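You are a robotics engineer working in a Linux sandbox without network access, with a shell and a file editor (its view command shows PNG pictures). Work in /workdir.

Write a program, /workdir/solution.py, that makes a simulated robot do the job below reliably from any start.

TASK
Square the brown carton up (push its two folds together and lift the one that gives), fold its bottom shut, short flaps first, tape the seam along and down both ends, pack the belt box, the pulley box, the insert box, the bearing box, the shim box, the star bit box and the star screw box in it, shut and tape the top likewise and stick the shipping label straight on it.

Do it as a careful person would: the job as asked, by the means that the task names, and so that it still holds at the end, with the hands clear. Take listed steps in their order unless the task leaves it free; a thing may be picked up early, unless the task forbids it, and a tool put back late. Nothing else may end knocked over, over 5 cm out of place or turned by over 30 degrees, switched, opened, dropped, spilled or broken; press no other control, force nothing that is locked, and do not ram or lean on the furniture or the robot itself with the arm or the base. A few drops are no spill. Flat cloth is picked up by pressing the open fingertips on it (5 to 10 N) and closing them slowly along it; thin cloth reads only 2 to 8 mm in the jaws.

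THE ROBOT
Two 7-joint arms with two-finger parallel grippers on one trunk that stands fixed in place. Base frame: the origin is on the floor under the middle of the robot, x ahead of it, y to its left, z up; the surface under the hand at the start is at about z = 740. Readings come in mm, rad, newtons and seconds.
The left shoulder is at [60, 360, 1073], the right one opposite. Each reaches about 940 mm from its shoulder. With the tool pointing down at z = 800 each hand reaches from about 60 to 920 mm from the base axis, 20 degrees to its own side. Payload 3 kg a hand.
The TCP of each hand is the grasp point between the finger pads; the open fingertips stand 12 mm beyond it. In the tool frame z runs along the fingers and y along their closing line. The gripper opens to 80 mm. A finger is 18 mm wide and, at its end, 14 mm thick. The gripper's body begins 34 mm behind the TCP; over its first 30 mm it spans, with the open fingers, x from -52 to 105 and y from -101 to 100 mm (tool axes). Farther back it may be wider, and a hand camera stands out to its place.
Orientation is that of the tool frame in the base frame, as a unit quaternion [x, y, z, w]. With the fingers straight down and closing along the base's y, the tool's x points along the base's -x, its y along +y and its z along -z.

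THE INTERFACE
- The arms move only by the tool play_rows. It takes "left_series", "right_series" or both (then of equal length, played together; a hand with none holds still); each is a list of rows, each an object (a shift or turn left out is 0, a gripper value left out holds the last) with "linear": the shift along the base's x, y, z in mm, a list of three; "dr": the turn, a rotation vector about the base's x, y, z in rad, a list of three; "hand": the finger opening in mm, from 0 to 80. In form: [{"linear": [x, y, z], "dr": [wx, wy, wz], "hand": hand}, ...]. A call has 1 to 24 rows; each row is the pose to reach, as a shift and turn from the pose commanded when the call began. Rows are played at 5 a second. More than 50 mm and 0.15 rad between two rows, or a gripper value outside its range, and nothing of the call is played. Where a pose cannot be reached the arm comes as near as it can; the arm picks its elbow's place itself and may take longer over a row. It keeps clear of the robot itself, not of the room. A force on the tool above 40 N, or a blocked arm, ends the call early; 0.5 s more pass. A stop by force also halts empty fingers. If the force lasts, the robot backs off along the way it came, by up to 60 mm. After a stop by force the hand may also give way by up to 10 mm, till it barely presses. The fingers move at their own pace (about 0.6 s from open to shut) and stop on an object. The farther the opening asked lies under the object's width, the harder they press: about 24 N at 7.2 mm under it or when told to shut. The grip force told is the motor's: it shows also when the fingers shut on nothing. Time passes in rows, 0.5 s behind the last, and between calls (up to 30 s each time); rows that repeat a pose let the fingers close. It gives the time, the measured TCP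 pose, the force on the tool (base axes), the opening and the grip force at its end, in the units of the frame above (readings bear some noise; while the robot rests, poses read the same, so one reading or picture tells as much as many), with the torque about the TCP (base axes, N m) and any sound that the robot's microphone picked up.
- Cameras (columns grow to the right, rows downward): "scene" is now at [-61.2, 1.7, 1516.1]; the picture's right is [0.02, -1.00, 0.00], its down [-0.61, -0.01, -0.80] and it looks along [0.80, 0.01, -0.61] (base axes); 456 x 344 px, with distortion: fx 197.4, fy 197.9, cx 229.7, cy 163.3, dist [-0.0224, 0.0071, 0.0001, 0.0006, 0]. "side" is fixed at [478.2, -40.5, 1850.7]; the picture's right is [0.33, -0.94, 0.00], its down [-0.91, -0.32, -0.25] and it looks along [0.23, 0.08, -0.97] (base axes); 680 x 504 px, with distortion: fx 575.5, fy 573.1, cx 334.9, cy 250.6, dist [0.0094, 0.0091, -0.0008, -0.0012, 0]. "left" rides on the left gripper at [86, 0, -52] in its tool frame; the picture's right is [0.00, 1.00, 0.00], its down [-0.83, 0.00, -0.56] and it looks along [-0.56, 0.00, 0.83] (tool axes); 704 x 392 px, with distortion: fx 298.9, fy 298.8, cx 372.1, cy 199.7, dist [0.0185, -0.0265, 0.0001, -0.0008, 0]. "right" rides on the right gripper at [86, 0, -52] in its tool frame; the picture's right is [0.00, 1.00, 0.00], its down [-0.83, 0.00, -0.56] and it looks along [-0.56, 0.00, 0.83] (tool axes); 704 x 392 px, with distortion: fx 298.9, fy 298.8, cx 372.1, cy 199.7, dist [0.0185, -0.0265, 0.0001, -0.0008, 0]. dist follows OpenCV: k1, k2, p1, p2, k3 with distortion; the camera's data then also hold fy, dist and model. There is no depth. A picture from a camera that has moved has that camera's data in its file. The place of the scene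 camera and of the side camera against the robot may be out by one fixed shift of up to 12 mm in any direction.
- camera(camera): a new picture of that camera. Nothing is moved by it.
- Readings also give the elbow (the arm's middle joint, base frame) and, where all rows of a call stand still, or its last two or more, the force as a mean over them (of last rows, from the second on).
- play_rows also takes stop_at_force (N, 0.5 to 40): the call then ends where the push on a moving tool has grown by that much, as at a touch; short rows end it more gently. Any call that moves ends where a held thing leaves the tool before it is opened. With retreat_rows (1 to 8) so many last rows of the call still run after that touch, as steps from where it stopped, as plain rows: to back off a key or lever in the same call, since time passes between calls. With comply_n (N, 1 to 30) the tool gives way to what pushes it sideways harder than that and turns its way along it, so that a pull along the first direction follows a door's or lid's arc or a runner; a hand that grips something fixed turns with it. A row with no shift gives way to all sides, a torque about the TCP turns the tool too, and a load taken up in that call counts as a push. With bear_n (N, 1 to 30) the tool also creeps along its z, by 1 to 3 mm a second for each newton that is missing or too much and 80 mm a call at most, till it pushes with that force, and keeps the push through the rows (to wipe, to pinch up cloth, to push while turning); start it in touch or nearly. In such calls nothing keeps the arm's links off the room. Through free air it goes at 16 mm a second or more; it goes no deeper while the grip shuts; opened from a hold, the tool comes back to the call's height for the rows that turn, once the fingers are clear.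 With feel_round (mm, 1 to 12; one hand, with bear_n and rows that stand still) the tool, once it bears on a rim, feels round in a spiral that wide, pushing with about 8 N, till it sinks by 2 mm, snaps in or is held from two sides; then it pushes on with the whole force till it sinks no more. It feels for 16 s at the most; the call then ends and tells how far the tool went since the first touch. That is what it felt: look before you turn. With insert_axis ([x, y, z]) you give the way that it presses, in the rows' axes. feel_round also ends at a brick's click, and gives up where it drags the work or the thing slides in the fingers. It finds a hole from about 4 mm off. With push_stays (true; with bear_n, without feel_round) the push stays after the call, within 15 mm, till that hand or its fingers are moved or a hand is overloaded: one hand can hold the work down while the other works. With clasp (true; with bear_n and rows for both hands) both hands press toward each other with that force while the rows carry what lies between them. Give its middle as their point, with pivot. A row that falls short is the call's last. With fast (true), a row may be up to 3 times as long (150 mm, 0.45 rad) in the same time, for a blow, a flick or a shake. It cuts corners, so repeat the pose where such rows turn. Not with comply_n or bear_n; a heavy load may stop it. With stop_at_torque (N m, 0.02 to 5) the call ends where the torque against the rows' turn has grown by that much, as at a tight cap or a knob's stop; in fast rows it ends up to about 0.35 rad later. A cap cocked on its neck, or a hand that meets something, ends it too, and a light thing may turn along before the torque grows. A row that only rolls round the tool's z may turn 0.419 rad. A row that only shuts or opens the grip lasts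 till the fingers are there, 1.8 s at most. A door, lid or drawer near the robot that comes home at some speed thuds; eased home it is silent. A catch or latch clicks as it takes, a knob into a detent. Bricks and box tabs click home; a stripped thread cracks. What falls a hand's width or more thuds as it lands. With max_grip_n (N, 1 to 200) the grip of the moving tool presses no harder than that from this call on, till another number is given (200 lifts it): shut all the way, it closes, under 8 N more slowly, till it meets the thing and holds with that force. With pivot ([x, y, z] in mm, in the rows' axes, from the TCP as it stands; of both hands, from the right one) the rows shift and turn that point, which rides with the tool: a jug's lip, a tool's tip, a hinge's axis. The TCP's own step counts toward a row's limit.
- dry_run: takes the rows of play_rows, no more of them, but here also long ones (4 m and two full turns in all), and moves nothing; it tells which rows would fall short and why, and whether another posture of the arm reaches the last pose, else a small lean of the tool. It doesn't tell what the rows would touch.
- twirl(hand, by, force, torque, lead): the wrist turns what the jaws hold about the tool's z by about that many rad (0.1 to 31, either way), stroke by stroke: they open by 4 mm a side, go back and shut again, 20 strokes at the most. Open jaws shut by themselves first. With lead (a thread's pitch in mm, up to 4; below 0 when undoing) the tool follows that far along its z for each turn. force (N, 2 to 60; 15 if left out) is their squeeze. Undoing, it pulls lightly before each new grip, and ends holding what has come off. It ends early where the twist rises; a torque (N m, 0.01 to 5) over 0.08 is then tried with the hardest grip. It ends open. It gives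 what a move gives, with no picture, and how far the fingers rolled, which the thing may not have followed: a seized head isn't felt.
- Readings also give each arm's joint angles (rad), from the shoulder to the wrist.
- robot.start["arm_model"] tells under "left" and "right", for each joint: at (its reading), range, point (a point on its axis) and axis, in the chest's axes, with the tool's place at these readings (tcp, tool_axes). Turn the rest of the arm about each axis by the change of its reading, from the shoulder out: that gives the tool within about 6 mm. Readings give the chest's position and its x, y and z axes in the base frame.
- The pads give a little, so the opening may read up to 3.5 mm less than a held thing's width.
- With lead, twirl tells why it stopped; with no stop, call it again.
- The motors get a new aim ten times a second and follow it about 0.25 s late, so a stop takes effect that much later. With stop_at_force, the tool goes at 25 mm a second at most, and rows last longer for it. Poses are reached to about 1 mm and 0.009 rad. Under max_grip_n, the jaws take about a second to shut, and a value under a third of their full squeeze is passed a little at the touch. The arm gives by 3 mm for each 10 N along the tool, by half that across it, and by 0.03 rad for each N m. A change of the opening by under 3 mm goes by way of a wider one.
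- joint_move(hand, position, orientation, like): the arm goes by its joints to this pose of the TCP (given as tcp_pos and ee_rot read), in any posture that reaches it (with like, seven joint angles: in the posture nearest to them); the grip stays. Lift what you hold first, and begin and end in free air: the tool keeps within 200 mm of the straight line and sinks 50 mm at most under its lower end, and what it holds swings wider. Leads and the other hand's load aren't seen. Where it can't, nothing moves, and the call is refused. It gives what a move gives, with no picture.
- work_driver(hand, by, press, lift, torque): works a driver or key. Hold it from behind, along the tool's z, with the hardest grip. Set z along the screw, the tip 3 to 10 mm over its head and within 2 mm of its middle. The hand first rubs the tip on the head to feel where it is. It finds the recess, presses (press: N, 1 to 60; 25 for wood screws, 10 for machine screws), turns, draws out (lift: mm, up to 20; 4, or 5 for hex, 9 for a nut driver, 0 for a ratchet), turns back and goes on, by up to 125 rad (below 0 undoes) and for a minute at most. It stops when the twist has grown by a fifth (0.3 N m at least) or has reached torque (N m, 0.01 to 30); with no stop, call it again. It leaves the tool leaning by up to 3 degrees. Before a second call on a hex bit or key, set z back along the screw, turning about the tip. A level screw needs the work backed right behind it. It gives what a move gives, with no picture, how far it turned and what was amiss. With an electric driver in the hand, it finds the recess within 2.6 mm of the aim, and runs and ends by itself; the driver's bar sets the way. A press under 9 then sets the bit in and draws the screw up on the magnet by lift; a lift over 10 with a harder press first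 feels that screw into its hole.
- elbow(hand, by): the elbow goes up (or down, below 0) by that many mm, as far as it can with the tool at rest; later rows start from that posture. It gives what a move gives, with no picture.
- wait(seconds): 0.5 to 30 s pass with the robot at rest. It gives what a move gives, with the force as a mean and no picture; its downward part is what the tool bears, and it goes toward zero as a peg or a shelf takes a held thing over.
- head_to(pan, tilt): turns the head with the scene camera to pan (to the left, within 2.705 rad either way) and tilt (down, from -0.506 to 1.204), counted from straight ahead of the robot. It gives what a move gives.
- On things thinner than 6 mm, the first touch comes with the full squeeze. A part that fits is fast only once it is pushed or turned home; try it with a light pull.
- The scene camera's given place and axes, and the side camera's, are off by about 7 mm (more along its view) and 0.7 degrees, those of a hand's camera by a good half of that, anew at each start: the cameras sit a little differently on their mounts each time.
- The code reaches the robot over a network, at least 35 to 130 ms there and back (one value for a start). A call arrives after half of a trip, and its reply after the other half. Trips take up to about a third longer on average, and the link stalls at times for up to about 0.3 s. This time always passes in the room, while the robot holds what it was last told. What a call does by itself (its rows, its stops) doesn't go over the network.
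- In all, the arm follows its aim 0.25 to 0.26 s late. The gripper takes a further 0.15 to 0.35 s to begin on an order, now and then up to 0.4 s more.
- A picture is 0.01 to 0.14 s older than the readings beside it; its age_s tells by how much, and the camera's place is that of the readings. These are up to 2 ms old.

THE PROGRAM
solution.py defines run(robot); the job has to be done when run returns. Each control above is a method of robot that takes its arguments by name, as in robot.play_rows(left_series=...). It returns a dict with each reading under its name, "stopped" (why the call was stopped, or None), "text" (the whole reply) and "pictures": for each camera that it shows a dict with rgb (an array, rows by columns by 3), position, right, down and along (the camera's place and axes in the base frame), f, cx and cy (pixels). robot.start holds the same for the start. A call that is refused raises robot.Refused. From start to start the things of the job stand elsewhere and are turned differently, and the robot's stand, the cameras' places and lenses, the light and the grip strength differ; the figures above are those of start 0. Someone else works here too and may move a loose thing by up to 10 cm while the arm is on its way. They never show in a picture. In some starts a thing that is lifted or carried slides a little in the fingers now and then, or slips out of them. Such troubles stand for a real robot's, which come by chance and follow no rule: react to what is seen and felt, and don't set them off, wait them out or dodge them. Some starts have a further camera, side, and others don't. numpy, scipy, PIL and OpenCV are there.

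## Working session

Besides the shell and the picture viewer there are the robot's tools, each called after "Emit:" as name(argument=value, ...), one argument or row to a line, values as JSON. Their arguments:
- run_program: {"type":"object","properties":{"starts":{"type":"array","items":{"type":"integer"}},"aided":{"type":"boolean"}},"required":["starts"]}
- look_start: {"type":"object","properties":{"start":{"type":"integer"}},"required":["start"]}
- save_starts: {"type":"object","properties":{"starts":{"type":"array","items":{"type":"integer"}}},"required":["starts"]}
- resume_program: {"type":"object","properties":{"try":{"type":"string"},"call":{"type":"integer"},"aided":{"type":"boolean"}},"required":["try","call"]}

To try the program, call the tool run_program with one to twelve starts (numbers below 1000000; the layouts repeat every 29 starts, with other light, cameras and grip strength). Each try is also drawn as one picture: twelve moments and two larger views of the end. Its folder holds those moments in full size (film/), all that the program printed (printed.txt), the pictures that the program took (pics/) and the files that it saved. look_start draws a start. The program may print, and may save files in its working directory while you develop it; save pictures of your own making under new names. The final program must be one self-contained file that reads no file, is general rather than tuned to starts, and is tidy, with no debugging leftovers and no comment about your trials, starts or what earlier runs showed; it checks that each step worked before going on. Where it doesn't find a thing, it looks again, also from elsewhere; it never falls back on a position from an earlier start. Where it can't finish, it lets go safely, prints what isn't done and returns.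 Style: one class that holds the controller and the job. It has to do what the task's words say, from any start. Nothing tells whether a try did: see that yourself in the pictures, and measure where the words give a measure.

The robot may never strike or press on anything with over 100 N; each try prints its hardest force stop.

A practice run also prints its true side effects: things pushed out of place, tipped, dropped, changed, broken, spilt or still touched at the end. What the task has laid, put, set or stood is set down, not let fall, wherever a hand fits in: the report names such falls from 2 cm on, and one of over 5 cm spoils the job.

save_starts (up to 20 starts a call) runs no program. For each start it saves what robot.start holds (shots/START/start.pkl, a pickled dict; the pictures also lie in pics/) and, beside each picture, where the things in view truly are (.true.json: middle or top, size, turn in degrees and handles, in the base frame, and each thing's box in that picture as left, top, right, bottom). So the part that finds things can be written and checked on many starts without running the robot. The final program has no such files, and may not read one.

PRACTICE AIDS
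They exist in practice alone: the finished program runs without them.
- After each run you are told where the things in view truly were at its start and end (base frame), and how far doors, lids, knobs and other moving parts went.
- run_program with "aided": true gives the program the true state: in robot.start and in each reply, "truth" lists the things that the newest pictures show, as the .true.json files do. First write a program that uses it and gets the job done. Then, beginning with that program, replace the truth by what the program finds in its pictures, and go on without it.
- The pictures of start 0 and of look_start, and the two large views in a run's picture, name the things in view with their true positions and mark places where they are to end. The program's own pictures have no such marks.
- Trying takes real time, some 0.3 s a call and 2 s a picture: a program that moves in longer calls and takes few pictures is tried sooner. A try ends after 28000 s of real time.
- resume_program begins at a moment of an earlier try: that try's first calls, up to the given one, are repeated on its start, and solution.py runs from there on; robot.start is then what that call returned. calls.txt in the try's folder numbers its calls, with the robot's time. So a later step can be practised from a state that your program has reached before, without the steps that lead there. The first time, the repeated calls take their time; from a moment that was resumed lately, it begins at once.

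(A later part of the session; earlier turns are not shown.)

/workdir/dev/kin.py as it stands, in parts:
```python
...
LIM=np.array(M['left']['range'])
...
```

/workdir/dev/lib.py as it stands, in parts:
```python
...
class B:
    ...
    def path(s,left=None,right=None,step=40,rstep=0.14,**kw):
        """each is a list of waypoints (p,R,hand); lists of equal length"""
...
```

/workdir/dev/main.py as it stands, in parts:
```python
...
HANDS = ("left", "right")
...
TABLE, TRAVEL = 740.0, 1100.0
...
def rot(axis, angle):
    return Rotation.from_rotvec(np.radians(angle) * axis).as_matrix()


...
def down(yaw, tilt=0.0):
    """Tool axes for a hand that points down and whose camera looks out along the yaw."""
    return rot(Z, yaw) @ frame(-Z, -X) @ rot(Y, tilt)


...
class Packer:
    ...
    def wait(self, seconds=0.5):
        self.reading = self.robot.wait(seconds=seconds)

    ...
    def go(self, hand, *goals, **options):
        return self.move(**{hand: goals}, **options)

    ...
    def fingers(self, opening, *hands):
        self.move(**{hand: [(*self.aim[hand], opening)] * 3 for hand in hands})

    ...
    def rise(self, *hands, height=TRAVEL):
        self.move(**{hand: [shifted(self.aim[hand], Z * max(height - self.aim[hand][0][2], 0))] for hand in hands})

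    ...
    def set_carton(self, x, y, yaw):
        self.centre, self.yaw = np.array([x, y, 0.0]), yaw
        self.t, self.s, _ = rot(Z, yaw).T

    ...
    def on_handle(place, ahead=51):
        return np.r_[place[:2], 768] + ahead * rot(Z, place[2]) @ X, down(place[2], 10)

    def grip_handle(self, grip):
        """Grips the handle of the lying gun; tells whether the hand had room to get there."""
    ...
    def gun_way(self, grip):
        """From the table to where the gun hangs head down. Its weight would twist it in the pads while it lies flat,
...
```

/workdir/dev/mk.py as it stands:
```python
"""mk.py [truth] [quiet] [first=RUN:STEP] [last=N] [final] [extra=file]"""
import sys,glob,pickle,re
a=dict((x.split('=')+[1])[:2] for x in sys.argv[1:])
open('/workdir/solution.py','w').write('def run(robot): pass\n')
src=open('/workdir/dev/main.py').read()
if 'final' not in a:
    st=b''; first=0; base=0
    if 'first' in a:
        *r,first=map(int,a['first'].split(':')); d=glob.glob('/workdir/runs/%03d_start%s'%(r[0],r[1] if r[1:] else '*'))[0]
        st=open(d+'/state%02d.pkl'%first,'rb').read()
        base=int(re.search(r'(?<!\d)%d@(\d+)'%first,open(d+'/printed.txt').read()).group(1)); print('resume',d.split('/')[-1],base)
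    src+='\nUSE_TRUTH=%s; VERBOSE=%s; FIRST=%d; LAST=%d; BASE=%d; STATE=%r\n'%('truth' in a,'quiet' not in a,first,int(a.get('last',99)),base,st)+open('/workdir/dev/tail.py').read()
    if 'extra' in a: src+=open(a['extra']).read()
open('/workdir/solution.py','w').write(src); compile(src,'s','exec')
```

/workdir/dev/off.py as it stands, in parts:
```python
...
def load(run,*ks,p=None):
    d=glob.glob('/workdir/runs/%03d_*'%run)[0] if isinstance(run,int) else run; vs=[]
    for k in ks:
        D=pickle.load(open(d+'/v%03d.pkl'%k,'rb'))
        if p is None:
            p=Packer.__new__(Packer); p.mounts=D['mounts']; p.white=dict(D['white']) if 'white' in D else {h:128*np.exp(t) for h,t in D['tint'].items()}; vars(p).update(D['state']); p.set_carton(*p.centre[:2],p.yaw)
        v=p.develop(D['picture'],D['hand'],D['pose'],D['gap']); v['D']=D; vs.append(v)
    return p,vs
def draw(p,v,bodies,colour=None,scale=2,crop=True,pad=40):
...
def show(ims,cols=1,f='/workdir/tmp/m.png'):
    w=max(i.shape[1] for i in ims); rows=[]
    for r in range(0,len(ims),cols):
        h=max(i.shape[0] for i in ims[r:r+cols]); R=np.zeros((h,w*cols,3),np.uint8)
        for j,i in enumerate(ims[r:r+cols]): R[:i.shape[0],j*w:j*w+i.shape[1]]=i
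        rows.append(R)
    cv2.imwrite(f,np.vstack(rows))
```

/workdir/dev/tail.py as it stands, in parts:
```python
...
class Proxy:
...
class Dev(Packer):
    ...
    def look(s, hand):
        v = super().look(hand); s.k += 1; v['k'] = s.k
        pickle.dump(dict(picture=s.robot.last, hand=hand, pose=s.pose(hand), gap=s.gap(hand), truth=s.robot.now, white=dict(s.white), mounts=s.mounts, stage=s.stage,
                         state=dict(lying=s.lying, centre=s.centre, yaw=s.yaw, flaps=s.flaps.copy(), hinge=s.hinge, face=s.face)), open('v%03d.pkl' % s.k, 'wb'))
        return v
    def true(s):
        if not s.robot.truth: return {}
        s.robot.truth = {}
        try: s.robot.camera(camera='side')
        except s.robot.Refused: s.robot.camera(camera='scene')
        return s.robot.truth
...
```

View /workdir/start0/pics/000_side.png

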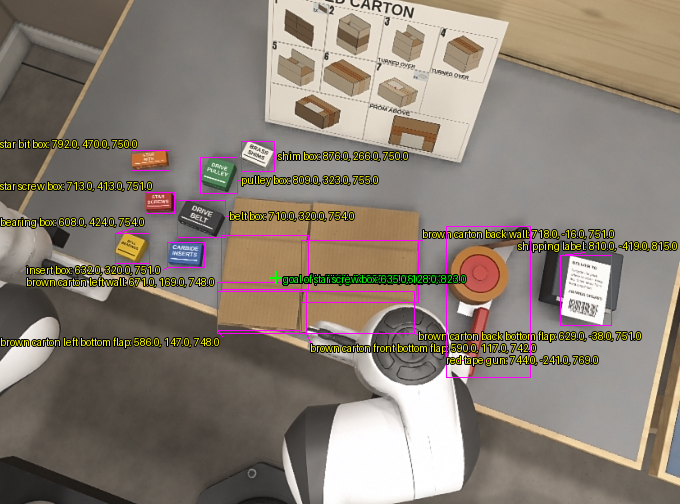

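```bash
cd /workdir; cat > dev/x6.py <<'EOF'

from PIL import Image
def run(robot):
    s = Dev(Proxy(robot)); s.stage=4
    rs=np.random.RandomState(int(abs(robot.start['left_contact_force'][0]*1000+robot.start['right_tcp_pos'][1]*37+robot.start['right_finger_gap']*991+robot.start['pictures']['right']['rgb'].sum()))%100000)
    s.set_carton(653,-21,-24); s.rise(*HANDS); s.go('left',(np.array([600.,300,1100]),down(-90)))
    T={t['name']:t for t in robot.start['truth']}; k=T['red tape gun']
    place=np.r_[np.array(k['centre'][:2]) + (rot(Z, k['yaw'] - 2) @ (-87, -20.3, 0))[:2], k['yaw']]
    s.go("right", (np.array([620.0, -280, TRAVEL]), down(40)))
    s.grip_handle(s.on_handle(place,45)); grip=s.on_handle(place,45); s.gun_seat=rot(Y,-10); way=s.gun_way(grip)
    u=rs.uniform(1.0,3.0); i=int(u); a,b=([grip]+way)[i],([grip]+way)[i+1]; f=u-i
    end=(a[0]+f*(b[0]-a[0]),Rotation.from_rotvec(f*Rotation.from_matrix(b[1]@a[1].T).as_rotvec()).as_matrix()@a[1])
    s.go('right',*way[:i],end,step=25)
    try: s.fingers(40,'right')
    except Exception as e: print(e)
    s.wait(2); s.go('right',(np.array([640.,-300,1130]),down(0,20)))
    s.look('right'); print('u%.2f'%u,{a:b for a,b in s.true().get('red tape gun',{}).items() if a in('centre','tilt','yaw','size','up')})
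EOF
python3 dev/mk.py extra=dev/x6.py; python3 - <<'EOF'
import json
for t in json.load(open('/workdir/shots/0/pics/000_side.true.json')):
    if 'gun' in t['name'] or 'belt' in t['name']: print(t)
EOF
```

```text
Traceback (most recent call last):
  File "<stdin>", line 3, in <module>
TypeError: string indices must be integers, not 'str'
```

Emit:
run_program(
  starts=[5,6,7,34,35,29,30,60],
  aided=true,
)

```text
start 5: the program ran to its end; ended at 22 s after 13 calls; force stops 0; side effects: none; picture: runs/089_start5/film.png
truly, at the start (base frame, mm): brown carton middle [725.0, 130.0, 742.0], turned -90.0 degrees; belt box middle [710.0, 320.0, 754.0], turned -92.0 degrees; brown carton inside top [680.0, 130.0, 823.0], turned -90.0 degrees; pulley box middle [800.0, 310.0, 755.0], turned -86.0 degrees; insert box middle [625.0, 315.0, 751.0], turned -87.0 degrees; bearing box middle [640.0, 415.0, 754.0], turned -95.0 degrees; shim box middle [885.0, 340.0, 750.0], turned -88.0 degrees; star bit box middle [805.0, 415.0, 750.0], turned -94.0 degrees; star screw box middle [725.0, 420.0, 751.0], turned -84.0 degrees; shipping label middle [845.0, -380.0, 815.0], turned -90.0 degrees; brown carton back bottom flap middle [634.0, -30.0, 751.0], turned to 0.0 degrees (shut 90.0, open 0.0); brown carton back wall middle [725.0, -30.0, 751.0], turned to 178.0 degrees (shut 90.0, open 0.0); brown carton front bottom flap middle [634.0, 130.0, 742.0], turned to 0.0 degrees (shut 90.0, open 0.0); brown carton left bottom flap middle [638.0, 160.0, 748.0], turned to 0.0 degrees (shut 90.0, open 0.0); brown carton left wall middle [725.0, 160.0, 748.0], turned to 2.0 degrees (shut 90.0, open 0.0); red tape gun middle [744.0, -241.0, 769.0],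 turned 2.0 degrees
truly, at the end (base frame, mm): brown carton middle [725.0, 130.0, 742.0], turned -90.0 degrees; belt box middle [710.0, 320.0, 754.0], turned -92.0 degrees; brown carton inside top [680.0, 130.0, 823.0], turned -90.0 degrees; pulley box middle [800.0, 310.0, 755.0], turned -86.0 degrees; insert box middle [625.0, 315.0, 751.0], turned -87.0 degrees; bearing box middle [640.0, 415.0, 754.0], turned -95.0 degrees; shim box middle [885.0, 340.0, 750.0], turned -88.0 degrees; star bit box middle [805.0, 415.0, 750.0], turned -94.0 degrees; star screw box middle [725.0, 420.0, 751.0], turned -84.0 degrees; shipping label middle [845.0, -380.0, 815.0], turned -90.0 degrees; red tape gun middle [654.0, -201.0, 769.0], turned -16.0 degrees; brown carton left bottom flap middle [638.0, 160.0, 748.0], turned to 0.0 degrees (shut 90.0, open 0.0); brown carton front bottom flap middle [634.0, 130.0, 742.0], turned to 0.0 degrees (shut 90.0, open 0.0); brown carton left wall middle [725.0, 160.0, 748.0], turned to 2.0 degrees (shut 90.0, open 0.0); label feeder middle [871.0, -380.0, 777.0], turned -90.0 degrees; brown carton left top flap middle [812.0, 160.0, 748.0], turned to 0.0 degrees (shut 90.0, open 0.0)
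truly, parts that move: brown carton back bottom flap turns from 90 (shut) to 0 (open) degrees: 0 at the start, 0 to 0 on the way, 0 at the end; brown carton back wall turns from 90 (shut) to 0 (open) degrees: 178 at the start, 178 to 178 on the way, 178 at the end; brown carton front bottom flap turns from 90 (shut) to 0 (open) degrees: 0 at the start, 0 to 0 on the way, 0 at the end; brown carton left bottom flap turns from 90 (shut) to 0 (open) degrees: 0 at the start, 0 to 0 on the way, 0 at the end; brown carton left wall turns from 90 (shut) to 0 (open) degrees: 2 at the start, 2 to 2 on the way, 2 at the end; brown carton left top flap turns from 90 (shut) to 0 (open) degrees: 0 at the start, 0 to 0 on the way, 0 at the end; brown carton back top flap turns from 90 (shut) to 0 (open) degrees: 0 at the start, 0 to 0 on the way, 0 at the end
u1.18 {'centre': [654.0, -201.0, 769.0], 'size': [307.0, 125.0, 58.0], 'yaw': -16.0, 'tilt': 0}

start 6: the program crashed; ended at 4 s after 2 calls; force stops 0; side effects: none; picture: runs/089_start6/film.png
truly, at the start (base frame, mm): brown carton middle [725.0, 130.0, 742.0], turned -90.0 degrees; belt box middle [710.0, 320.0, 754.0], turned -92.0 degrees; brown carton inside top [680.0, 130.0, 823.0], turned -90.0 degrees; pulley box middle [800.0, 310.0, 755.0], turned -86.0 degrees; insert box middle [625.0, 315.0, 751.0], turned -87.0 degrees; bearing box middle [640.0, 415.0, 754.0], turned -95.0 degrees; shim box middle [885.0, 340.0, 750.0], turned -88.0 degrees; star bit box middle [805.0, 415.0, 750.0], turned -94.0 degrees; star screw box middle [725.0, 420.0, 751.0], turned -84.0 degrees; shipping label middle [845.0, -380.0, 815.0], turned -90.0 degrees; brown carton back bottom flap middle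 [634.0, -30.0, 751.0], turned to 0.0 degrees (shut 90.0, open 0.0); brown carton back wall middle [725.0, -30.0, 751.0], turned to 178.0 degrees (shut 90.0, open 0.0); brown carton front bottom flap middle [634.0, 130.0, 742.0], turned to 0.0 degrees (shut 90.0, open 0.0); brown carton left bottom flap middle [638.0, 160.0, 748.0], turned to 0.0 degrees (shut 90.0, open 0.0); brown carton left wall middle [725.0, 160.0, 748.0], turned to 2.0 degrees (shut 90.0, open 0.0); brown carton back top flap middle [816.0, -30.0, 751.0], turned to 0.0 degrees (shut 90.0, open 0.0)
truly, at the end (base frame, mm): brown carton middle [725.0, 130.0, 742.0], turned -90.0 degrees; belt box middle [710.0, 320.0, 754.0], turned -92.0 degrees; brown carton inside top [680.0, 130.0, 823.0], turned -90.0 degrees; pulley box middle [800.0, 310.0, 755.0], turned -86.0 degrees; insert box middle [625.0, 315.0, 751.0], turned -87.0 degrees; bearing box middle [640.0, 415.0, 754.0], turned -95.0 degrees; shim box middle [885.0, 340.0, 750.0], turned -88.0 degrees; star bit box middle [805.0, 415.0, 750.0], turned -94.0 degrees; star screw box middle [725.0, 420.0, 751.0], turned -84.0 degrees; shipping label middle [845.0, -380.0, 815.0], turned -90.0 degrees; brown carton back bottom flap middle [634.0, -30.0, 751.0], turned to 0.0 degrees (shut 90.0, open 0.0); brown carton left bottom flap middle [638.0, 160.0, 748.0], turned to 0.0 degrees (shut 90.0, open 0.0); brown carton front bottom flap middle [634.0, 130.0, 742.0], turned to 0.0 degrees (shut 90.0, open 0.0); brown carton left wall middle [725.0, 160.0, 748.0], turned to 2.0 degrees (shut 90.0, open 0.0); brown carton back wall middle [725.0, -30.0, 751.0], turned to 178.0 degrees (shut 90.0, open 0.0); brown carton left top flap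 middle [812.0, 160.0, 748.0], turned to 0.0 degrees (shut 90.0, open 0.0)
truly, parts that move: brown carton back bottom flap turns from 90 (shut) to 0 (open) degrees: 0 at the start, 0 to 0 on the way, 0 at the end; brown carton back wall turns from 90 (shut) to 0 (open) degrees: 178 at the start, 178 to 178 on the way, 178 at the end; brown carton front bottom flap turns from 90 (shut) to 0 (open) degrees: 0 at the start, 0 to 0 on the way, 0 at the end; brown carton left bottom flap turns from 90 (shut) to 0 (open) degrees: 0 at the start, 0 to 0 on the way, 0 at the end; brown carton left wall turns from 90 (shut) to 0 (open) degrees: 2 at the start, 2 to 2 on the way, 2 at the end; brown carton back top flap turns from 90 (shut) to 0 (open) degrees: 0 at the start, 0 to 0 on the way, 0 at the end; brown carton left top flap turns from 90 (shut) to 0 (open) degrees: 0 at the start, 0 to 0 on the way, 0 at the end
Traceback (most recent call last):
  File "solution.py", line 1266, in run
    T={t['name']:t for t in robot.start['truth']}; k=T['red tape gun']
                                                     ~^^^^^^^^^^^^^^^^
KeyError: 'red tape gun'

start 7: the program ran to its end; ended at 28 s after 13 calls; force stops 0; side effects: none; picture: runs/089_start7/film.png
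truly, at the start (base frame, mm): brown carton middle [725.0, 130.0, 742.0], turned -90.0 degrees; belt box middle [710.0, 320.0, 754.0], turned -92.0 degrees; brown carton inside top [680.0, 130.0, 823.0], turned -90.0 degrees; pulley box middle [800.0, 310.0, 755.0], turned -86.0 degrees; insert box middle [625.0, 315.0, 751.0], turned -87.0 degrees; bearing box middle [640.0, 415.0, 754.0], turned -95.0 degrees; shim box middle [885.0, 340.0, 750.0], turned -88.0 degrees; star bit box middle [805.0, 415.0, 750.0], turned -94.0 degrees; star screw box middle [725.0, 420.0, 751.0], turned -84.0 degrees; shipping label middle [845.0, -380.0, 815.0], turned -90.0 degrees; brown carton back bottom flap middle [634.0, -30.0, 751.0], turned to 0.0 degrees (shut 90.0, open 0.0); brown carton back wall middle [725.0, -30.0, 751.0], turned to 178.0 degrees (shut 90.0, open 0.0); red tape gun middle [744.0, -241.0, 769.0], turned 2.0 degrees; brown carton back top flap middle [816.0, -30.0, 751.0], turned to 0.0 degrees (shut 90.0, open 0.0); brown carton front bottom flap middle [634.0, 130.0, 742.0], turned to 0.0 degrees (shut 90.0, open 0.0); brown carton left bottom flap middle [638.0, 160.0, 748.0], turned to 0.0 degrees (shut 90.0, open 0.0)
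truly, at the end (base frame, mm): brown carton middle [730.0, 159.0, 744.0], turned -92.0 degrees; belt box middle [710.0, 320.0, 754.0], turned -92.0 degrees; brown carton inside top [685.0, 159.0, 826.0], turned -92.0 degrees; pulley box middle [800.0, 310.0, 755.0], turned -86.0 degrees; insert box middle [625.0, 315.0, 751.0], turned -87.0 degrees; bearing box middle [640.0, 415.0, 754.0], turned -95.0 degrees; shim box middle [885.0, 340.0, 750.0], turned -88.0 degrees; star bit box middle [805.0, 415.0, 750.0], turned -94.0 degrees; star screw box middle [725.0, 420.0, 751.0], turned -84.0 degrees; shipping label middle [845.0, -380.0, 815.0], turned -90.0 degrees; brown carton left bottom flap middle [644.0, 192.0, 751.0], turned to 0.2 degrees (shut 90.0, open 0.0); brown carton front bottom flap middle [639.0, 162.0, 744.0], turned to 0.0 degrees (shut 90.0, open 0.0); brown carton left wall middle [731.0, 189.0, 751.0], turned to 2.0 degrees (shut 90.0, open 0.0); red tape gun middle [807.0, -229.0, 769.0], turned 153.0 degrees; brown carton left top flap middle [818.0, 185.0, 751.0], turned to 0.2 degrees (shut 90.0, open 0.0); label feeder middle [871.0, -380.0, 777.0], turned -90.0 degrees
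truly, parts that move: brown carton back bottom flap turns from 90 (shut) to 0 (open) degrees: 0 at the start, 0 to 0 on the way, 0 at the end; brown carton back wall turns from 90 (shut) to 0 (open) degrees: 178 at the start, 178 to 178 on the way, 178 at the end; brown carton back top flap turns from 90 (shut) to 0 (open) degrees: 0 at the start, 0 to 0 on the way, 0 at the end; brown carton front bottom flap turns from 90 (shut) to 0 (open) degrees: 0 at the start, 0 to 0 on the way, 0 at the end; brown carton left bottom flap turns from 90 (shut) to 0 (open) degrees: 0 at the start, 0 to 0.2 on the way, 0.2 at the end; brown carton left wall turns from 90 (shut) to 0 (open) degrees: 2 at the start, 2 to 2 on the way, 2 at the end; brown carton left top flap turns from 90 (shut) to 0 (open) degrees: 0 at the start, 0 to 0.2 on the way, 0.2 at the end
  #8 run:1273 ['heard: thud']
u2.99 {'centre': [807.0, -229.0, 769.0], 'size': [307.0, 125.0, 58.0], 'yaw': 153.0, 'tilt': 0}

start 34: the program crashed; ended at 4 s after 2 calls; force stops 0; side effects: none; picture: runs/089_start34/film.png
truly, at the start (base frame, mm): brown carton middle [725.0, 130.0, 742.0], turned -90.0 degrees; belt box middle [710.0, 320.0, 754.0], turned -92.0 degrees; brown carton inside top [680.0, 130.0, 823.0], turned -90.0 degrees; pulley box middle [800.0, 310.0, 755.0], turned -86.0 degrees; insert box middle [625.0, 315.0, 751.0], turned -87.0 degrees; bearing box middle [640.0, 415.0, 754.0], turned -95.0 degrees; shim box middle [885.0, 340.0, 750.0], turned -88.0 degrees; star bit box middle [805.0, 415.0, 750.0], turned -94.0 degrees; star screw box middle [725.0, 420.0, 751.0], turned -84.0 degrees; shipping label middle [845.0, -380.0, 815.0], turned -90.0 degrees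; brown carton back bottom flap middle [634.0, -30.0, 751.0], turned to 0.0 degrees (shut 90.0, open 0.0); brown carton right bottom flap middle [638.0, -60.0, 745.0], turned to -0.0 degrees (shut 90.0, open 0.0); brown carton back wall middle [725.0, -30.0, 751.0], turned to 178.0 degrees (shut 90.0, open 0.0); brown carton front bottom flap middle [634.0, 130.0, 742.0], turned to 0.0 degrees (shut 90.0, open 0.0); brown carton left bottom flap middle [638.0, 160.0, 748.0], turned to 0.0 degrees (shut 90.0, open 0.0); brown carton left wall middle [725.0, 160.0, 748.0], turned to 2.0 degrees (shut 90.0, open 0.0)
truly, at the end (base frame, mm): brown carton middle [725.0, 130.0, 742.0], turned -90.0 degrees; belt box middle [710.0, 320.0, 754.0], turned -92.0 degrees; brown carton inside top [680.0, 130.0, 823.0], turned -90.0 degrees; pulley box middle [800.0, 310.0, 755.0], turned -86.0 degrees; insert box middle [625.0, 315.0, 751.0], turned -87.0 degrees; bearing box middle [640.0, 415.0, 754.0], turned -95.0 degrees; shim box middle [885.0, 340.0, 750.0], turned -88.0 degrees; star bit box middle [805.0, 415.0, 750.0], turned -94.0 degrees; star screw box middle [725.0, 420.0, 751.0], turned -84.0 degrees; shipping label middle [845.0, -380.0, 815.0], turned -90.0 degrees; brown carton left bottom flap middle [638.0, 160.0, 748.0], turned to 0.0 degrees (shut 90.0, open 0.0); brown carton back bottom flap middle [634.0, -30.0, 751.0], turned to 0.0 degrees (shut 90.0, open 0.0); brown carton front bottom flap middle [634.0, 130.0, 742.0], turned to 0.0 degrees (shut 90.0, open 0.0); brown carton left wall middle [725.0, 160.0, 748.0], turned to 2.0 degrees (shut 90.0, open 0.0); brown carton back wall middle [725.0, -30.0, 751.0], turned to 178.0 degrees (shut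 90.0, open 0.0); brown carton left top flap middle [812.0, 160.0, 748.0], turned to 0.0 degrees (shut 90.0, open 0.0)
truly, parts that move: brown carton back bottom flap turns from 90 (shut) to 0 (open) degrees: 0 at the start, 0 to 0 on the way, 0 at the end; brown carton right bottom flap turns from 90 (shut) to 0 (open) degrees: -0 at the start, -0 to -0 on the way, -0 at the end; brown carton back wall turns from 90 (shut) to 0 (open) degrees: 178 at the start, 178 to 178 on the way, 178 at the end; brown carton front bottom flap turns from 90 (shut) to 0 (open) degrees: 0 at the start, 0 to 0 on the way, 0 at the end; brown carton left bottom flap turns from 90 (shut) to 0 (open) degrees: 0 at the start, 0 to 0 on the way, 0 at the end; brown carton left wall turns from 90 (shut) to 0 (open) degrees: 2 at the start, 2 to 2 on the way, 2 at the end; brown carton left top flap turns from 90 (shut) to 0 (open) degrees: 0 at the start, 0 to 0 on the way, 0 at the end
Traceback (most recent call last):
  File "solution.py", line 1266, in run
    T={t['name']:t for t in robot.start['truth']}; k=T['red tape gun']
                                                     ~^^^^^^^^^^^^^^^^
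KeyError: 'red tape gun'

start 35: the program ran to its end; ended at 26 s after 13 calls; force stops 0; side effects: none; picture: runs/089_start35/film.png
truly, at the start (base frame, mm): brown carton middle [725.0, 130.0, 742.0], turned -90.0 degrees; belt box middle [710.0, 320.0, 754.0], turned -92.0 degrees; brown carton inside top [680.0, 130.0, 823.0], turned -90.0 degrees; pulley box middle [800.0, 310.0, 755.0], turned -86.0 degrees; insert box middle [625.0, 315.0, 751.0], turned -87.0 degrees; bearing box middle [640.0, 415.0, 754.0], turned -95.0 degrees; shim box middle [885.0, 340.0, 750.0], turned -88.0 degrees; star bit box middle [805.0, 415.0, 750.0], turned -94.0 degrees; star screw box middle [725.0, 420.0, 751.0], turned -84.0 degrees; shipping label middle [845.0, -380.0, 815.0], turned -90.0 degrees; brown carton back bottom flap middle [634.0, -30.0, 751.0], turned to 0.0 degrees (shut 90.0, open 0.0); brown carton back wall middle [725.0, -30.0, 751.0], turned to 178.0 degrees (shut 90.0, open 0.0); red tape gun middle [744.0, -241.0, 769.0], turned 2.0 degrees; brown carton back top flap middle [816.0, -30.0, 751.0], turned to 0.0 degrees (shut 90.0, open 0.0); brown carton front bottom flap middle [634.0, 130.0, 742.0], turned to 0.0 degrees (shut 90.0, open 0.0); brown carton left bottom flap middle [638.0, 160.0, 748.0], turned to 0.0 degrees (shut 90.0, open 0.0)
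truly, at the end (base frame, mm): brown carton middle [725.0, 130.0, 742.0], turned -90.0 degrees; belt box middle [710.0, 320.0, 754.0], turned -92.0 degrees; brown carton inside top [680.0, 130.0, 823.0], turned -90.0 degrees; pulley box middle [800.0, 310.0, 755.0], turned -86.0 degrees; insert box middle [625.0, 315.0, 751.0], turned -87.0 degrees; bearing box middle [640.0, 415.0, 754.0], turned -95.0 degrees; shim box middle [885.0, 340.0, 750.0], turned -88.0 degrees; star bit box middle [805.0, 415.0, 750.0], turned -94.0 degrees; star screw box middle [725.0, 420.0, 751.0], turned -84.0 degrees; shipping label middle [845.0, -380.0, 815.0], turned -90.0 degrees; brown carton left bottom flap middle [638.0, 160.0, 748.0], turned to 0.0 degrees (shut 90.0, open 0.0); red tape gun middle [790.0, -293.0, 767.0], turned -144.0 degrees; brown carton front bottom flap middle [634.0, 130.0, 742.0], turned to 0.0 degrees (shut 90.0, open 0.0); brown carton left wall middle [725.0, 160.0, 748.0], turned to 2.0 degrees (shut 90.0, open 0.0); label feeder middle [871.0, -380.0, 777.0], turned -90.0 degrees; brown carton left top flap middle [812.0, 160.0, 748.0], turned to 0.0 degrees (shut 90.0, open 0.0)
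truly, parts that move: brown carton back bottom flap turns from 90 (shut) to 0 (open) degrees: 0 at the start, 0 to 0 on the way, 0 at the end; brown carton back wall turns from 90 (shut) to 0 (open) degrees: 178 at the start, 178 to 178 on the way, 178 at the end; brown carton back top flap turns from 90 (shut) to 0 (open) degrees: 0 at the start, 0 to 0 on the way, 0 at the end; brown carton front bottom flap turns from 90 (shut) to 0 (open) degrees: 0 at the start, 0 to 0 on the way, 0 at the end; brown carton left bottom flap turns from 90 (shut) to 0 (open) degrees: 0 at the start, 0 to 0 on the way, 0 at the end; brown carton left wall turns from 90 (shut) to 0 (open) degrees: 2 at the start, 2 to 2 on the way, 2 at the end; brown carton left top flap turns from 90 (shut) to 0 (open) degrees: 0 at the start, 0 to 0 on the way, 0 at the end
  #8 run:1273 ['heard: thud']
u2.74 {'centre': [790.0, -293.0, 767.0], 'size': [307.0, 125.0, 58.0], 'yaw': -144.0, 'tilt': 176}

start 29: the program crashed; ended at 4 s after 2 calls; force stops 0; side effects: none; picture: runs/089_start29/film.png
truly, at the start (base frame, mm): brown carton middle [679.0, 139.0, 742.0], turned -76.0 degrees; belt box middle [710.0, 320.0, 754.0], turned -92.0 degrees; brown carton inside top [635.0, 128.0, 823.0], turned -76.0 degrees; pulley box middle [809.0, 323.0, 755.0], turned -88.0 degrees; insert box middle [632.0, 320.0, 751.0], turned -75.0 degrees; bearing box middle [608.0, 424.0, 754.0], turned -93.0 degrees; shim box middle [876.0, 266.0, 750.0], turned -94.0 degrees; star bit box middle [792.0, 470.0, 750.0], turned -62.0 degrees; star screw box middle [713.0, 413.0, 751.0], turned -67.0 degrees; shipping label middle [810.0, -419.0, 815.0], turned -85.0 degrees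; brown carton back bottom flap middle [629.0, -38.0, 751.0], turned to 0.0 degrees (shut 90.0, open 0.0); brown carton front bottom flap middle [590.0, 117.0, 742.0], turned to 0.0 degrees (shut 90.0, open 0.0); brown carton left bottom flap middle [586.0, 147.0, 748.0], turned to 0.0 degrees (shut 90.0, open 0.0); brown carton back wall middle [718.0, -16.0, 751.0], turned to 178.0 degrees (shut 90.0, open 0.0); brown carton left wall middle [671.0, 169.0, 748.0], turned to 2.0 degrees (shut 90.0, open 0.0); brown carton back top flap middle [806.0, 7.0, 751.0], turned to 0.0 degrees (shut 90.0, open 0.0)
truly, at the end (base frame, mm): brown carton middle [679.0, 139.0, 742.0], turned -76.0 degrees; belt box middle [710.0, 320.0, 754.0], turned -92.0 degrees; brown carton inside top [635.0, 128.0, 823.0], turned -76.0 degrees; pulley box middle [809.0, 323.0, 755.0], turned -88.0 degrees; insert box middle [632.0, 320.0, 751.0], turned -75.0 degrees; bearing box middle [608.0, 424.0, 754.0], turned -93.0 degrees; shim box middle [876.0, 266.0, 750.0], turned -94.0 degrees; star bit box middle [792.0, 470.0, 750.0], turned -62.0 degrees; star screw box middle [713.0, 413.0, 751.0], turned -67.0 degrees; shipping label middle [810.0, -419.0, 815.0], turned -85.0 degrees; brown carton back bottom flap middle [629.0, -38.0, 751.0], turned to 0.0 degrees (shut 90.0, open 0.0); brown carton left wall middle [671.0, 169.0, 748.0], turned to 2.0 degrees (shut 90.0, open 0.0); brown carton left bottom flap middle [586.0, 147.0, 748.0], turned to 0.0 degrees (shut 90.0, open 0.0); brown carton left top flap middle [756.0, 190.0, 748.0], turned to 0.0 degrees (shut 90.0, open 0.0); brown carton front bottom flap middle [590.0, 117.0, 742.0], turned to 0.0 degrees (shut 90.0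, open 0.0); brown carton front top flap middle [767.0, 162.0, 742.0], turned to 0.0 degrees (shut 90.0, open 0.0)
truly, parts that move: brown carton back bottom flap turns from 90 (shut) to 0 (open) degrees: 0 at the start, 0 to 0 on the way, 0 at the end; brown carton front bottom flap turns from 90 (shut) to 0 (open) degrees: 0 at the start, 0 to 0 on the way, 0 at the end; brown carton left bottom flap turns from 90 (shut) to 0 (open) degrees: 0 at the start, 0 to 0 on the way, 0 at the end; brown carton back wall turns from 90 (shut) to 0 (open) degrees: 178 at the start, 178 to 178 on the way, 178 at the end; brown carton left wall turns from 90 (shut) to 0 (open) degrees: 2 at the start, 2 to 2 on the way, 2 at the end; brown carton back top flap turns from 90 (shut) to 0 (open) degrees: 0 at the start, 0 to 0 on the way, 0 at the end; brown carton left top flap turns from 90 (shut) to 0 (open) degrees: 0 at the start, 0 to 0 on the way, 0 at the end; brown carton front top flap turns from 90 (shut) to 0 (open) degrees: 0 at the start, 0 to 0 on the way, 0 at the end
Traceback (most recent call last):
  File "solution.py", line 1266, in run
    T={t['name']:t for t in robot.start['truth']}; k=T['red tape gun']
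                                                     ~^^^^^^^^^^^^^^^^
KeyError: 'red tape gun'

start 30: the program ran to its end; ended at 25 s after 13 calls; force stops 0; side effects: none; picture: runs/089_start30/film.png
truly, at the start (base frame, mm): brown carton middle [668.0, 97.0, 742.0], turned -91.0 degrees; belt box middle [726.0, 313.0, 754.0], turned -77.0 degrees; brown carton inside top [623.0, 98.0, 823.0], turned -91.0 degrees; pulley box middle [816.0, 326.0, 755.0], turned -87.0 degrees; insert box middle [619.0, 280.0, 751.0], turned -105.0 degrees; bearing box middle [601.0, 445.0, 754.0], turned -100.0 degrees; shim box middle [912.0, 330.0, 750.0], turned -75.0 degrees; star bit box middle [831.0, 425.0, 750.0], turned -91.0 degrees; star screw box middle [720.0, 464.0, 751.0], turned -80.0 degrees; shipping label middle [852.0, -417.0, 815.0], turned -106.0 degrees; brown carton back wall middle [666.0, -63.0, 751.0], turned to 178.0 degrees (shut 90.0, open 0.0); brown carton back top flap middle [758.0, -63.0, 751.0], turned to 0.0 degrees (shut 90.0, open 0.0); red tape gun middle [744.0, -241.0, 769.0], turned 2.0 degrees; brown carton back bottom flap middle [575.0, -62.0, 751.0], turned to 0.0 degrees (shut 90.0, open 0.0); brown carton left bottom flap middle [581.0, 128.0, 748.0], turned to 0.0 degrees (shut 90.0, open 0.0); brown carton front top flap middle [759.0, 96.0, 742.0], turned to 0.0 degrees (shut 90.0, open 0.0)
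truly, at the end (base frame, mm): brown carton middle [664.0, 102.0, 746.0], turned -90.0 degrees; belt box middle [726.0, 313.0, 754.0], turned -77.0 degrees; brown carton inside top [619.0, 98.0, 827.0], turned -90.0 degrees; pulley box middle [816.0, 326.0, 755.0], turned -87.0 degrees; insert box middle [619.0, 280.0, 751.0], turned -105.0 degrees; bearing box middle [601.0, 445.0, 754.0], turned -100.0 degrees; shim box middle [912.0, 330.0, 750.0], turned -75.0 degrees; star bit box middle [831.0, 425.0, 750.0], turned -91.0 degrees; star screw box middle [720.0, 464.0, 751.0], turned -80.0 degrees; shipping label middle [852.0, -417.0, 815.0], turned -106.0 degrees; brown carton left bottom flap middle [576.0, 131.0, 753.0], turned to 0.2 degrees (shut 90.0, open 0.0); brown carton left wall middle [664.0, 131.0, 753.0], turned to 2.0 degrees (shut 90.0, open 0.0); brown carton front bottom flap middle [573.0, 101.0, 746.0], turned to -0.0 degrees (shut 90.0, open 0.0); red tape gun middle [839.0, -188.0, 772.0], turned -171.0 degrees; brown carton left top flap middle [751.0, 132.0, 753.0], turned to 0.2 degrees (shut 90.0, open 0.0); brown carton front top flap middle [755.0, 102.0, 746.0], turned to 0.0 degrees (shut 90.0, open 0.0)
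truly, parts that move: brown carton back wall turns from 90 (shut) to 0 (open) degrees: 178 at the start, 178 to 178 on the way, 178 at the end; brown carton back top flap turns from 90 (shut) to 0 (open) degrees: 0 at the start, 0 to 0.4 on the way, 0.4 at the end; brown carton back bottom flap turns from 90 (shut) to 0 (open) degrees: 0 at the start, 0 to 0 on the way, 0 at the end; brown carton left bottom flap turns from 90 (shut) to 0 (open) degrees: 0 at the start, 0 to 0.2 on the way, 0.2 at the end; brown carton front top flap turns from 90 (shut) to 0 (open) degrees: 0 at the start, 0 to 0 on the way, 0 at the end; brown carton left wall turns from 90 (shut) to 0 (open) degrees: 2 at the start, 2 to 2 on the way, 2 at the end; brown carton front bottom flap turns from 90 (shut) to 0 (open) degrees: 0 at the start, 0 to 0 on the way, -0 at the end; brown carton left top flap turns from 90 (shut) to 0 (open) degrees: 0.2 at the start, 0.2 to 0.2 on the way, 0.2 at the end
  #8 run:1273 ['heard: thud']
u2.45 {'centre': [839.0, -188.0, 772.0], 'size': [307.0, 125.0, 58.0], 'yaw': -171.0, 'tilt': 8}

start 60: the program ran to its end; ended at 23 s after 13 calls; force stops 0; side effects: none; picture: runs/089_start60/film.png
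truly, at the start (base frame, mm): brown carton middle [670.0, 127.0, 742.0], turned -70.0 degrees; belt box middle [698.0, 315.0, 754.0], turned -72.0 degrees; brown carton inside top [628.0, 112.0, 823.0], turned -70.0 degrees; pulley box middle [810.0, 304.0, 755.0], turned -91.0 degrees; insert box middle [621.0, 295.0, 751.0], turned -93.0 degrees; bearing box middle [638.0, 415.0, 754.0], turned -118.0 degrees; shim box middle [900.0, 284.0, 750.0], turned -105.0 degrees; star bit box middle [835.0, 425.0, 750.0], turned -76.0 degrees; star screw box middle [724.0, 465.0, 751.0], turned -68.0 degrees; shipping label middle [885.0, -400.0, 815.0], turned -92.0 degrees; brown carton back bottom flap middle [639.0, -55.0, 751.0], turned to 0.0 degrees (shut 90.0, open 0.0); brown carton front bottom flap middle [584.0, 96.0, 742.0], turned to 0.0 degrees (shut 90.0, open 0.0); brown carton left bottom flap middle [577.0, 125.0, 748.0], turned to 0.0 degrees (shut 90.0, open 0.0); brown carton back wall middle [725.0, -23.0, 751.0], turned to 178.0 degrees (shut 90.0, open 0.0); brown carton left wall middle [660.0, 155.0, 748.0], turned to 2.0 degrees (shut 90.0, open 0.0); red tape gun middle [744.0, -241.0, 769.0], turned 2.0 degrees
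truly, at the end (base frame, mm): brown carton middle [678.0, 137.0, 746.0], turned -75.0 degrees; belt box middle [698.0, 315.0, 754.0], turned -72.0 degrees; brown carton inside top [636.0, 122.0, 827.0], turned -75.0 degrees; pulley box middle [810.0, 304.0, 755.0], turned -91.0 degrees; insert box middle [621.0, 295.0, 751.0], turned -93.0 degrees; bearing box middle [638.0, 415.0, 754.0], turned -118.0 degrees; shim box middle [900.0, 284.0, 750.0], turned -105.0 degrees; star bit box middle [835.0, 425.0, 750.0], turned -76.0 degrees; star screw box middle [724.0, 465.0, 751.0], turned -68.0 degrees; shipping label middle [885.0, -400.0, 815.0], turned -92.0 degrees; red tape gun middle [609.0, -174.0, 783.0], turned -20.0 degrees; brown carton left wall middle [670.0, 166.0, 753.0], turned to 2.0 degrees (shut 90.0, open 0.0); brown carton left bottom flap middle [586.0, 142.0, 753.0], turned to 0.0 degrees (shut 90.0, open 0.0); brown carton left top flap middle [754.0, 189.0, 753.0], turned to 0.1 degrees (shut 90.0, open 0.0); brown carton front bottom flap middle [590.0, 113.0, 746.0], turned to 0.0 degrees (shut 90.0, open 0.0); brown carton front top flap middle [766.0, 161.0, 746.0], turned to -0.0 degrees (shut 90.0, open 0.0)
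truly, parts that move: brown carton back bottom flap turns from 90 (shut) to 0 (open) degrees: 0 at the start, 0 to 0.5 on the way, 0.5 at the end; brown carton front bottom flap turns from 90 (shut) to 0 (open) degrees: 0 at the start, 0 to 0 on the way, 0 at the end; brown carton left bottom flap turns from 90 (shut) to 0 (open) degrees: 0 at the start, 0 to 0 on the way, 0 at the end; brown carton back wall turns from 90 (shut) to 0 (open) degrees: 178 at the start, 178 to 178 on the way, 178 at the end; brown carton left wall turns from 90 (shut) to 0 (open) degrees: 2 at the start, 2 to 2 on the way, 2 at the end; brown carton left top flap turns from 90 (shut) to 0 (open) degrees: 0 at the start, 0 to 0.1 on the way, 0.1 at the end; brown carton front top flap turns from 90 (shut) to 0 (open) degrees: 0 at the start, 0 to 0 on the way, -0 at the end; brown carton back top flap turns from 90 (shut) to 0 (open) degrees: 0 at the start, 0 to 0 on the way, 0 at the end
u1.72 {'centre': [609.0, -174.0, 783.0], 'size': [307.0, 125.0, 58.0], 'yaw': -20.0, 'tilt': 90}
```

```bash
cd /workdir; python3 - <<'EOF'
import sys; sys.path.insert(0,'dev')
from off import *
ims=[]
for d in ('089_start5','089_start7','089_start35','089_start30','089_start60'):
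    p,vs=load('/workdir/runs/'+d,1); ims.append(draw(p,vs[0],None,scale=1))
import os
fs=sorted(glob.glob('/workdir/runs/088_start31/v*.pkl')); 
p,vs=load('/workdir/runs/088_start31',len(fs)); ims.append(draw(p,vs[0],None,scale=1))
show(ims,2)
EOF
```

```text
(no output)
```

View /workdir/tmp/m.png

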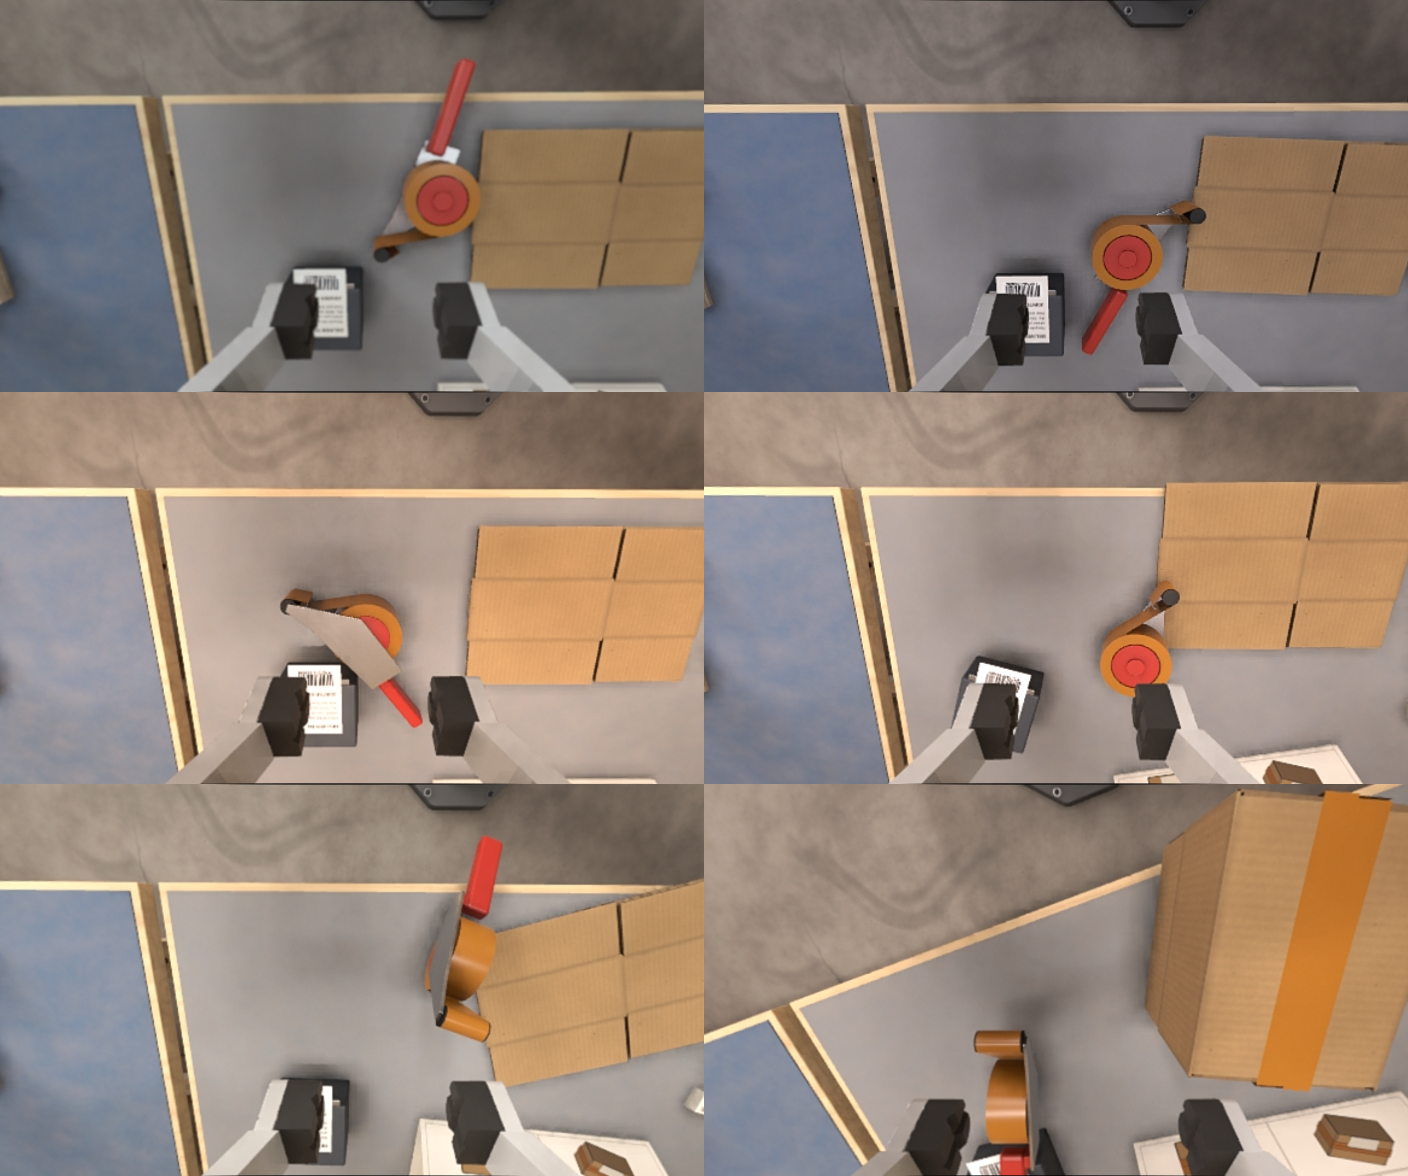

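```bash
cd /workdir; for s in 36 58 60; do echo == $s; sed -n '/== 17/,$p' runs/088_start$s/log.txt | grep -v "look:\|press:" | sed 's/ \+/ /g; s/\[ /[/g' | awk -F'|' '{split($1,a," "); if (NF>1) print a[1],a[2],$2; else print $0}' | cut -c1-250 | head -18; done; python3 - <<'EOF'
import sys; sys.path.insert(0,'/workdir/dev')
from kin import *
print(LIM)
EOF
```

```text
== 36
== 17 the label
548 seek:438  [760.3 -351.3 1028.4] F[-0.7 -0.2 -0.3] g53.6 Tz-0.02 
 shipping label v73 [845.4 -379.4 180.2] err [0.4 0.6 0.2] m0.97
551 take_label:1057  [721.1 -380. 901.2] F[-0.7 0.1 -1.6] g53.6 Tz0.03 
552 reach:261  [731.4 -380.1 884.6] F[0.3 0.3 -0.6] g53.6 Tz0.02 ['right hand out of reach, approached as far as the arm can: row 1 (row 1: joint 6 at its end (1 is at the shoulder); short by 19.0 mm and 0.0 rad)']
553 withdraw:1123  [716.2 -379.9 918.2] F[0.1 -0.6 1.5] g53.6 Tz-0.02 
554 withdraw:1124  [716.4 -379.4 1060.6] F[0.3 0.5 0. ] g53.6 Tz-0.01 
555 park:1128  [716.8 -378.8 1059.9] F[0.2 -0.8 0.7] g53.6 Tz0.00 
556 park:1128  [560. -329.9 1100. ] F[-0.7 -0.9 -0.4] g53.6 Tz0.00 
== again
== 17 the label
557 watch:664  [614.1 -154.9 1068.8] F[-0.5 1.2 -0.2] g79.7 Tz-0.01 
 stand v75 [660.8 -8.9 -17.6] [87.9 122. 86.6 83.2] err [-2.2 1.1 -0.6] true [89.8 89.8 90.1 90.1] m0.88
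 shipping label v74 None err None m0.60
 shipping label v75 None err None m0.60
563 seek:438  [761.1 -351.1 1029. ] F[1.1 -0.4 0.5] g53.7 Tz0.01 
 shipping label v76 [845.5 -379.1 180.1] err [0.5 0.9 0.1] m0.96
566 take_label:1057  [720.1 -379.1 901.8] F[0.8 -0.1 -0.4] g53.7 Tz-0.01 
== 58
== 17 the label
507 seek:438  [757.7 -349.3 1030.3] F[-0.3 -0.4 -0.2] g54.1 Tz-0.02 
 shipping label v67 [811. -417.4 5.4] err [1. 1.6 0.4] m0.97
510 take_label:1057  [686.3 -428.6 901.8] F[0. 0.2 -0.2] g54.1 Tz0.00 
511 reach:261  [725.6 -427.2 837.2] F[0.4 1.2 0.7] g54.1 Tz-0.01 
512 reach:261  [766.7 -421.6 837.1] F[0.2 -0.2 -1. ] g54.1 Tz0.02 
513 take_label:1060  [764.4 -421.8 838.9] F[-4.4 -0.3 0.3] g0.1 Tz-0.12 ['stopped in row 1 (right hand): the force on the tool passed its limit at 40 N (the readings are from after the stop); the commanded pose is now the measured one']
514 open_idle_fingers:1118  [763.6 -421.9 837.2] F[0.1 -0. -0.1] g15.1 Tz-0.05 
515 withdraw:1123  [748.2 -422.2 869.3] F[-0.3 -0.6 -0.4] g15.1 Tz-0.05 
516 withdraw:1124  [745.4 -423.5 1056.5] F[-0.7 0.8 -0.1] g15.1 Tz-0.03 
517 park:1128  [745.7 -423.5 1056.1] F[-0.3 -0.1 0.9] g15.1 Tz-0.01 
518 park:1128  [560.6 -330. 1100.2] F[-0.6 -0.5 0.2] g15.1 Tz-0.00 
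== again
== 17 the label
519 watch:664  [622.6 -159.7 1069.3] F[-0.7 -0.3 -0.6] g79.6 Tz-0.01 
 stand v69 [668. -11.9 -17. ] [103.6 86.2 106.5 83.6] err [-1. 1.1 -0. ] true [89.8 89.8 90.1 90.1] m0.88
 shipping label v68 None err None m0.60
 shipping label v69 None err None m0.60
== 60
== 17 the label
509 seek:438  [759.5 -351.8 1029.4] F[0.6 -1.2 0.5] g54.2 Tz-0.01 
 shipping label v67 [884.5 -399.4 178.2] err [-0.5 0.6 0.2] m0.99
512 take_label:1057  [758.9 -396.3 900.9] F[0.3 -0.4 -0.8] g54.2 Tz-0.01 
513 reach:261  [799.8 -396.8 835.6] F[0.3 0.6 -0.1] g54.2 Tz-0.03 
514 reach:261  [839.5 -398.1 835.3] F[0. -0.5 0. ] g54.2 Tz-0.02 
515 take_label:1060  [840.3 -397.8 836. ] F[-0.5 -0.1 -0. ] g1.9 Tz-0.01 
516 take_label:1061  [789. -396.6 921.4] F[0.3 0.2 -0.9] g2.3 Tz-0.01 
517 take_label:1062  [658.9 -250.8 1000.3] F[0.7 0. -0.4] g3.0 Tz-0.02 
518 lay_label:1078  [589.7 -30.5 914.9] F[-0.3 -0.2 0. ] g6.8 Tz0.02 
519 lay_label:1079  [569.9 -25.6 876.5] F[-0.1 0.5 0.3] g9.1 Tz0.03 
520 lay_label:1080  [569.7 -25.3 875.9] F[0.4 -0.7 -0.2] g9.1 Tz-0.00 ['left hand out of reach, approached as far as the arm can: row 7 (row 7: the arm is stretched; short by 4.0 mm and 0.017 rad)']
521 press_label:1067  [569.9 -25.8 876. ] F[0.4 -0.2 -1. ] g9.1 Tz-0.04 
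522 press_label:1068  [570.2 -26.1 875.5] F[0. 0.2 -0.4] g9.1 Tz-0.01 ["stopped in row 8 (left hand): the force on the tool changed by as much as was asked; the commanded pose now lies on the row's line, as far along as the tool got"]
528 lay_label:1082  [575.3 -28.6 871.5] F[4.2 -1. -3.7] g19.5 Tz-0.09 
529 lay_label:1083  [527. -12.5 885.6] F[-0.1 0.3 -0.1] g16.4 Tz0.00 
530 lay_label:1084  [599.3 -300.1 998.6] F[0. -0.2 0.9] g16.4 Tz0.01 
531 lay_label:1085  [600.2 -300.6 998.4] F[0.5 0.6 -0.3] g16.4 Tz0.04 
[[-2.86234  2.86234]
 [-1.72788  1.72788]
 [-2.86234  2.86234]
 [ 0.10472  3.03687]
 [-2.86234  2.86234]
 [-0.57596  3.12414]
 [-3.64774  2.07694]]
```

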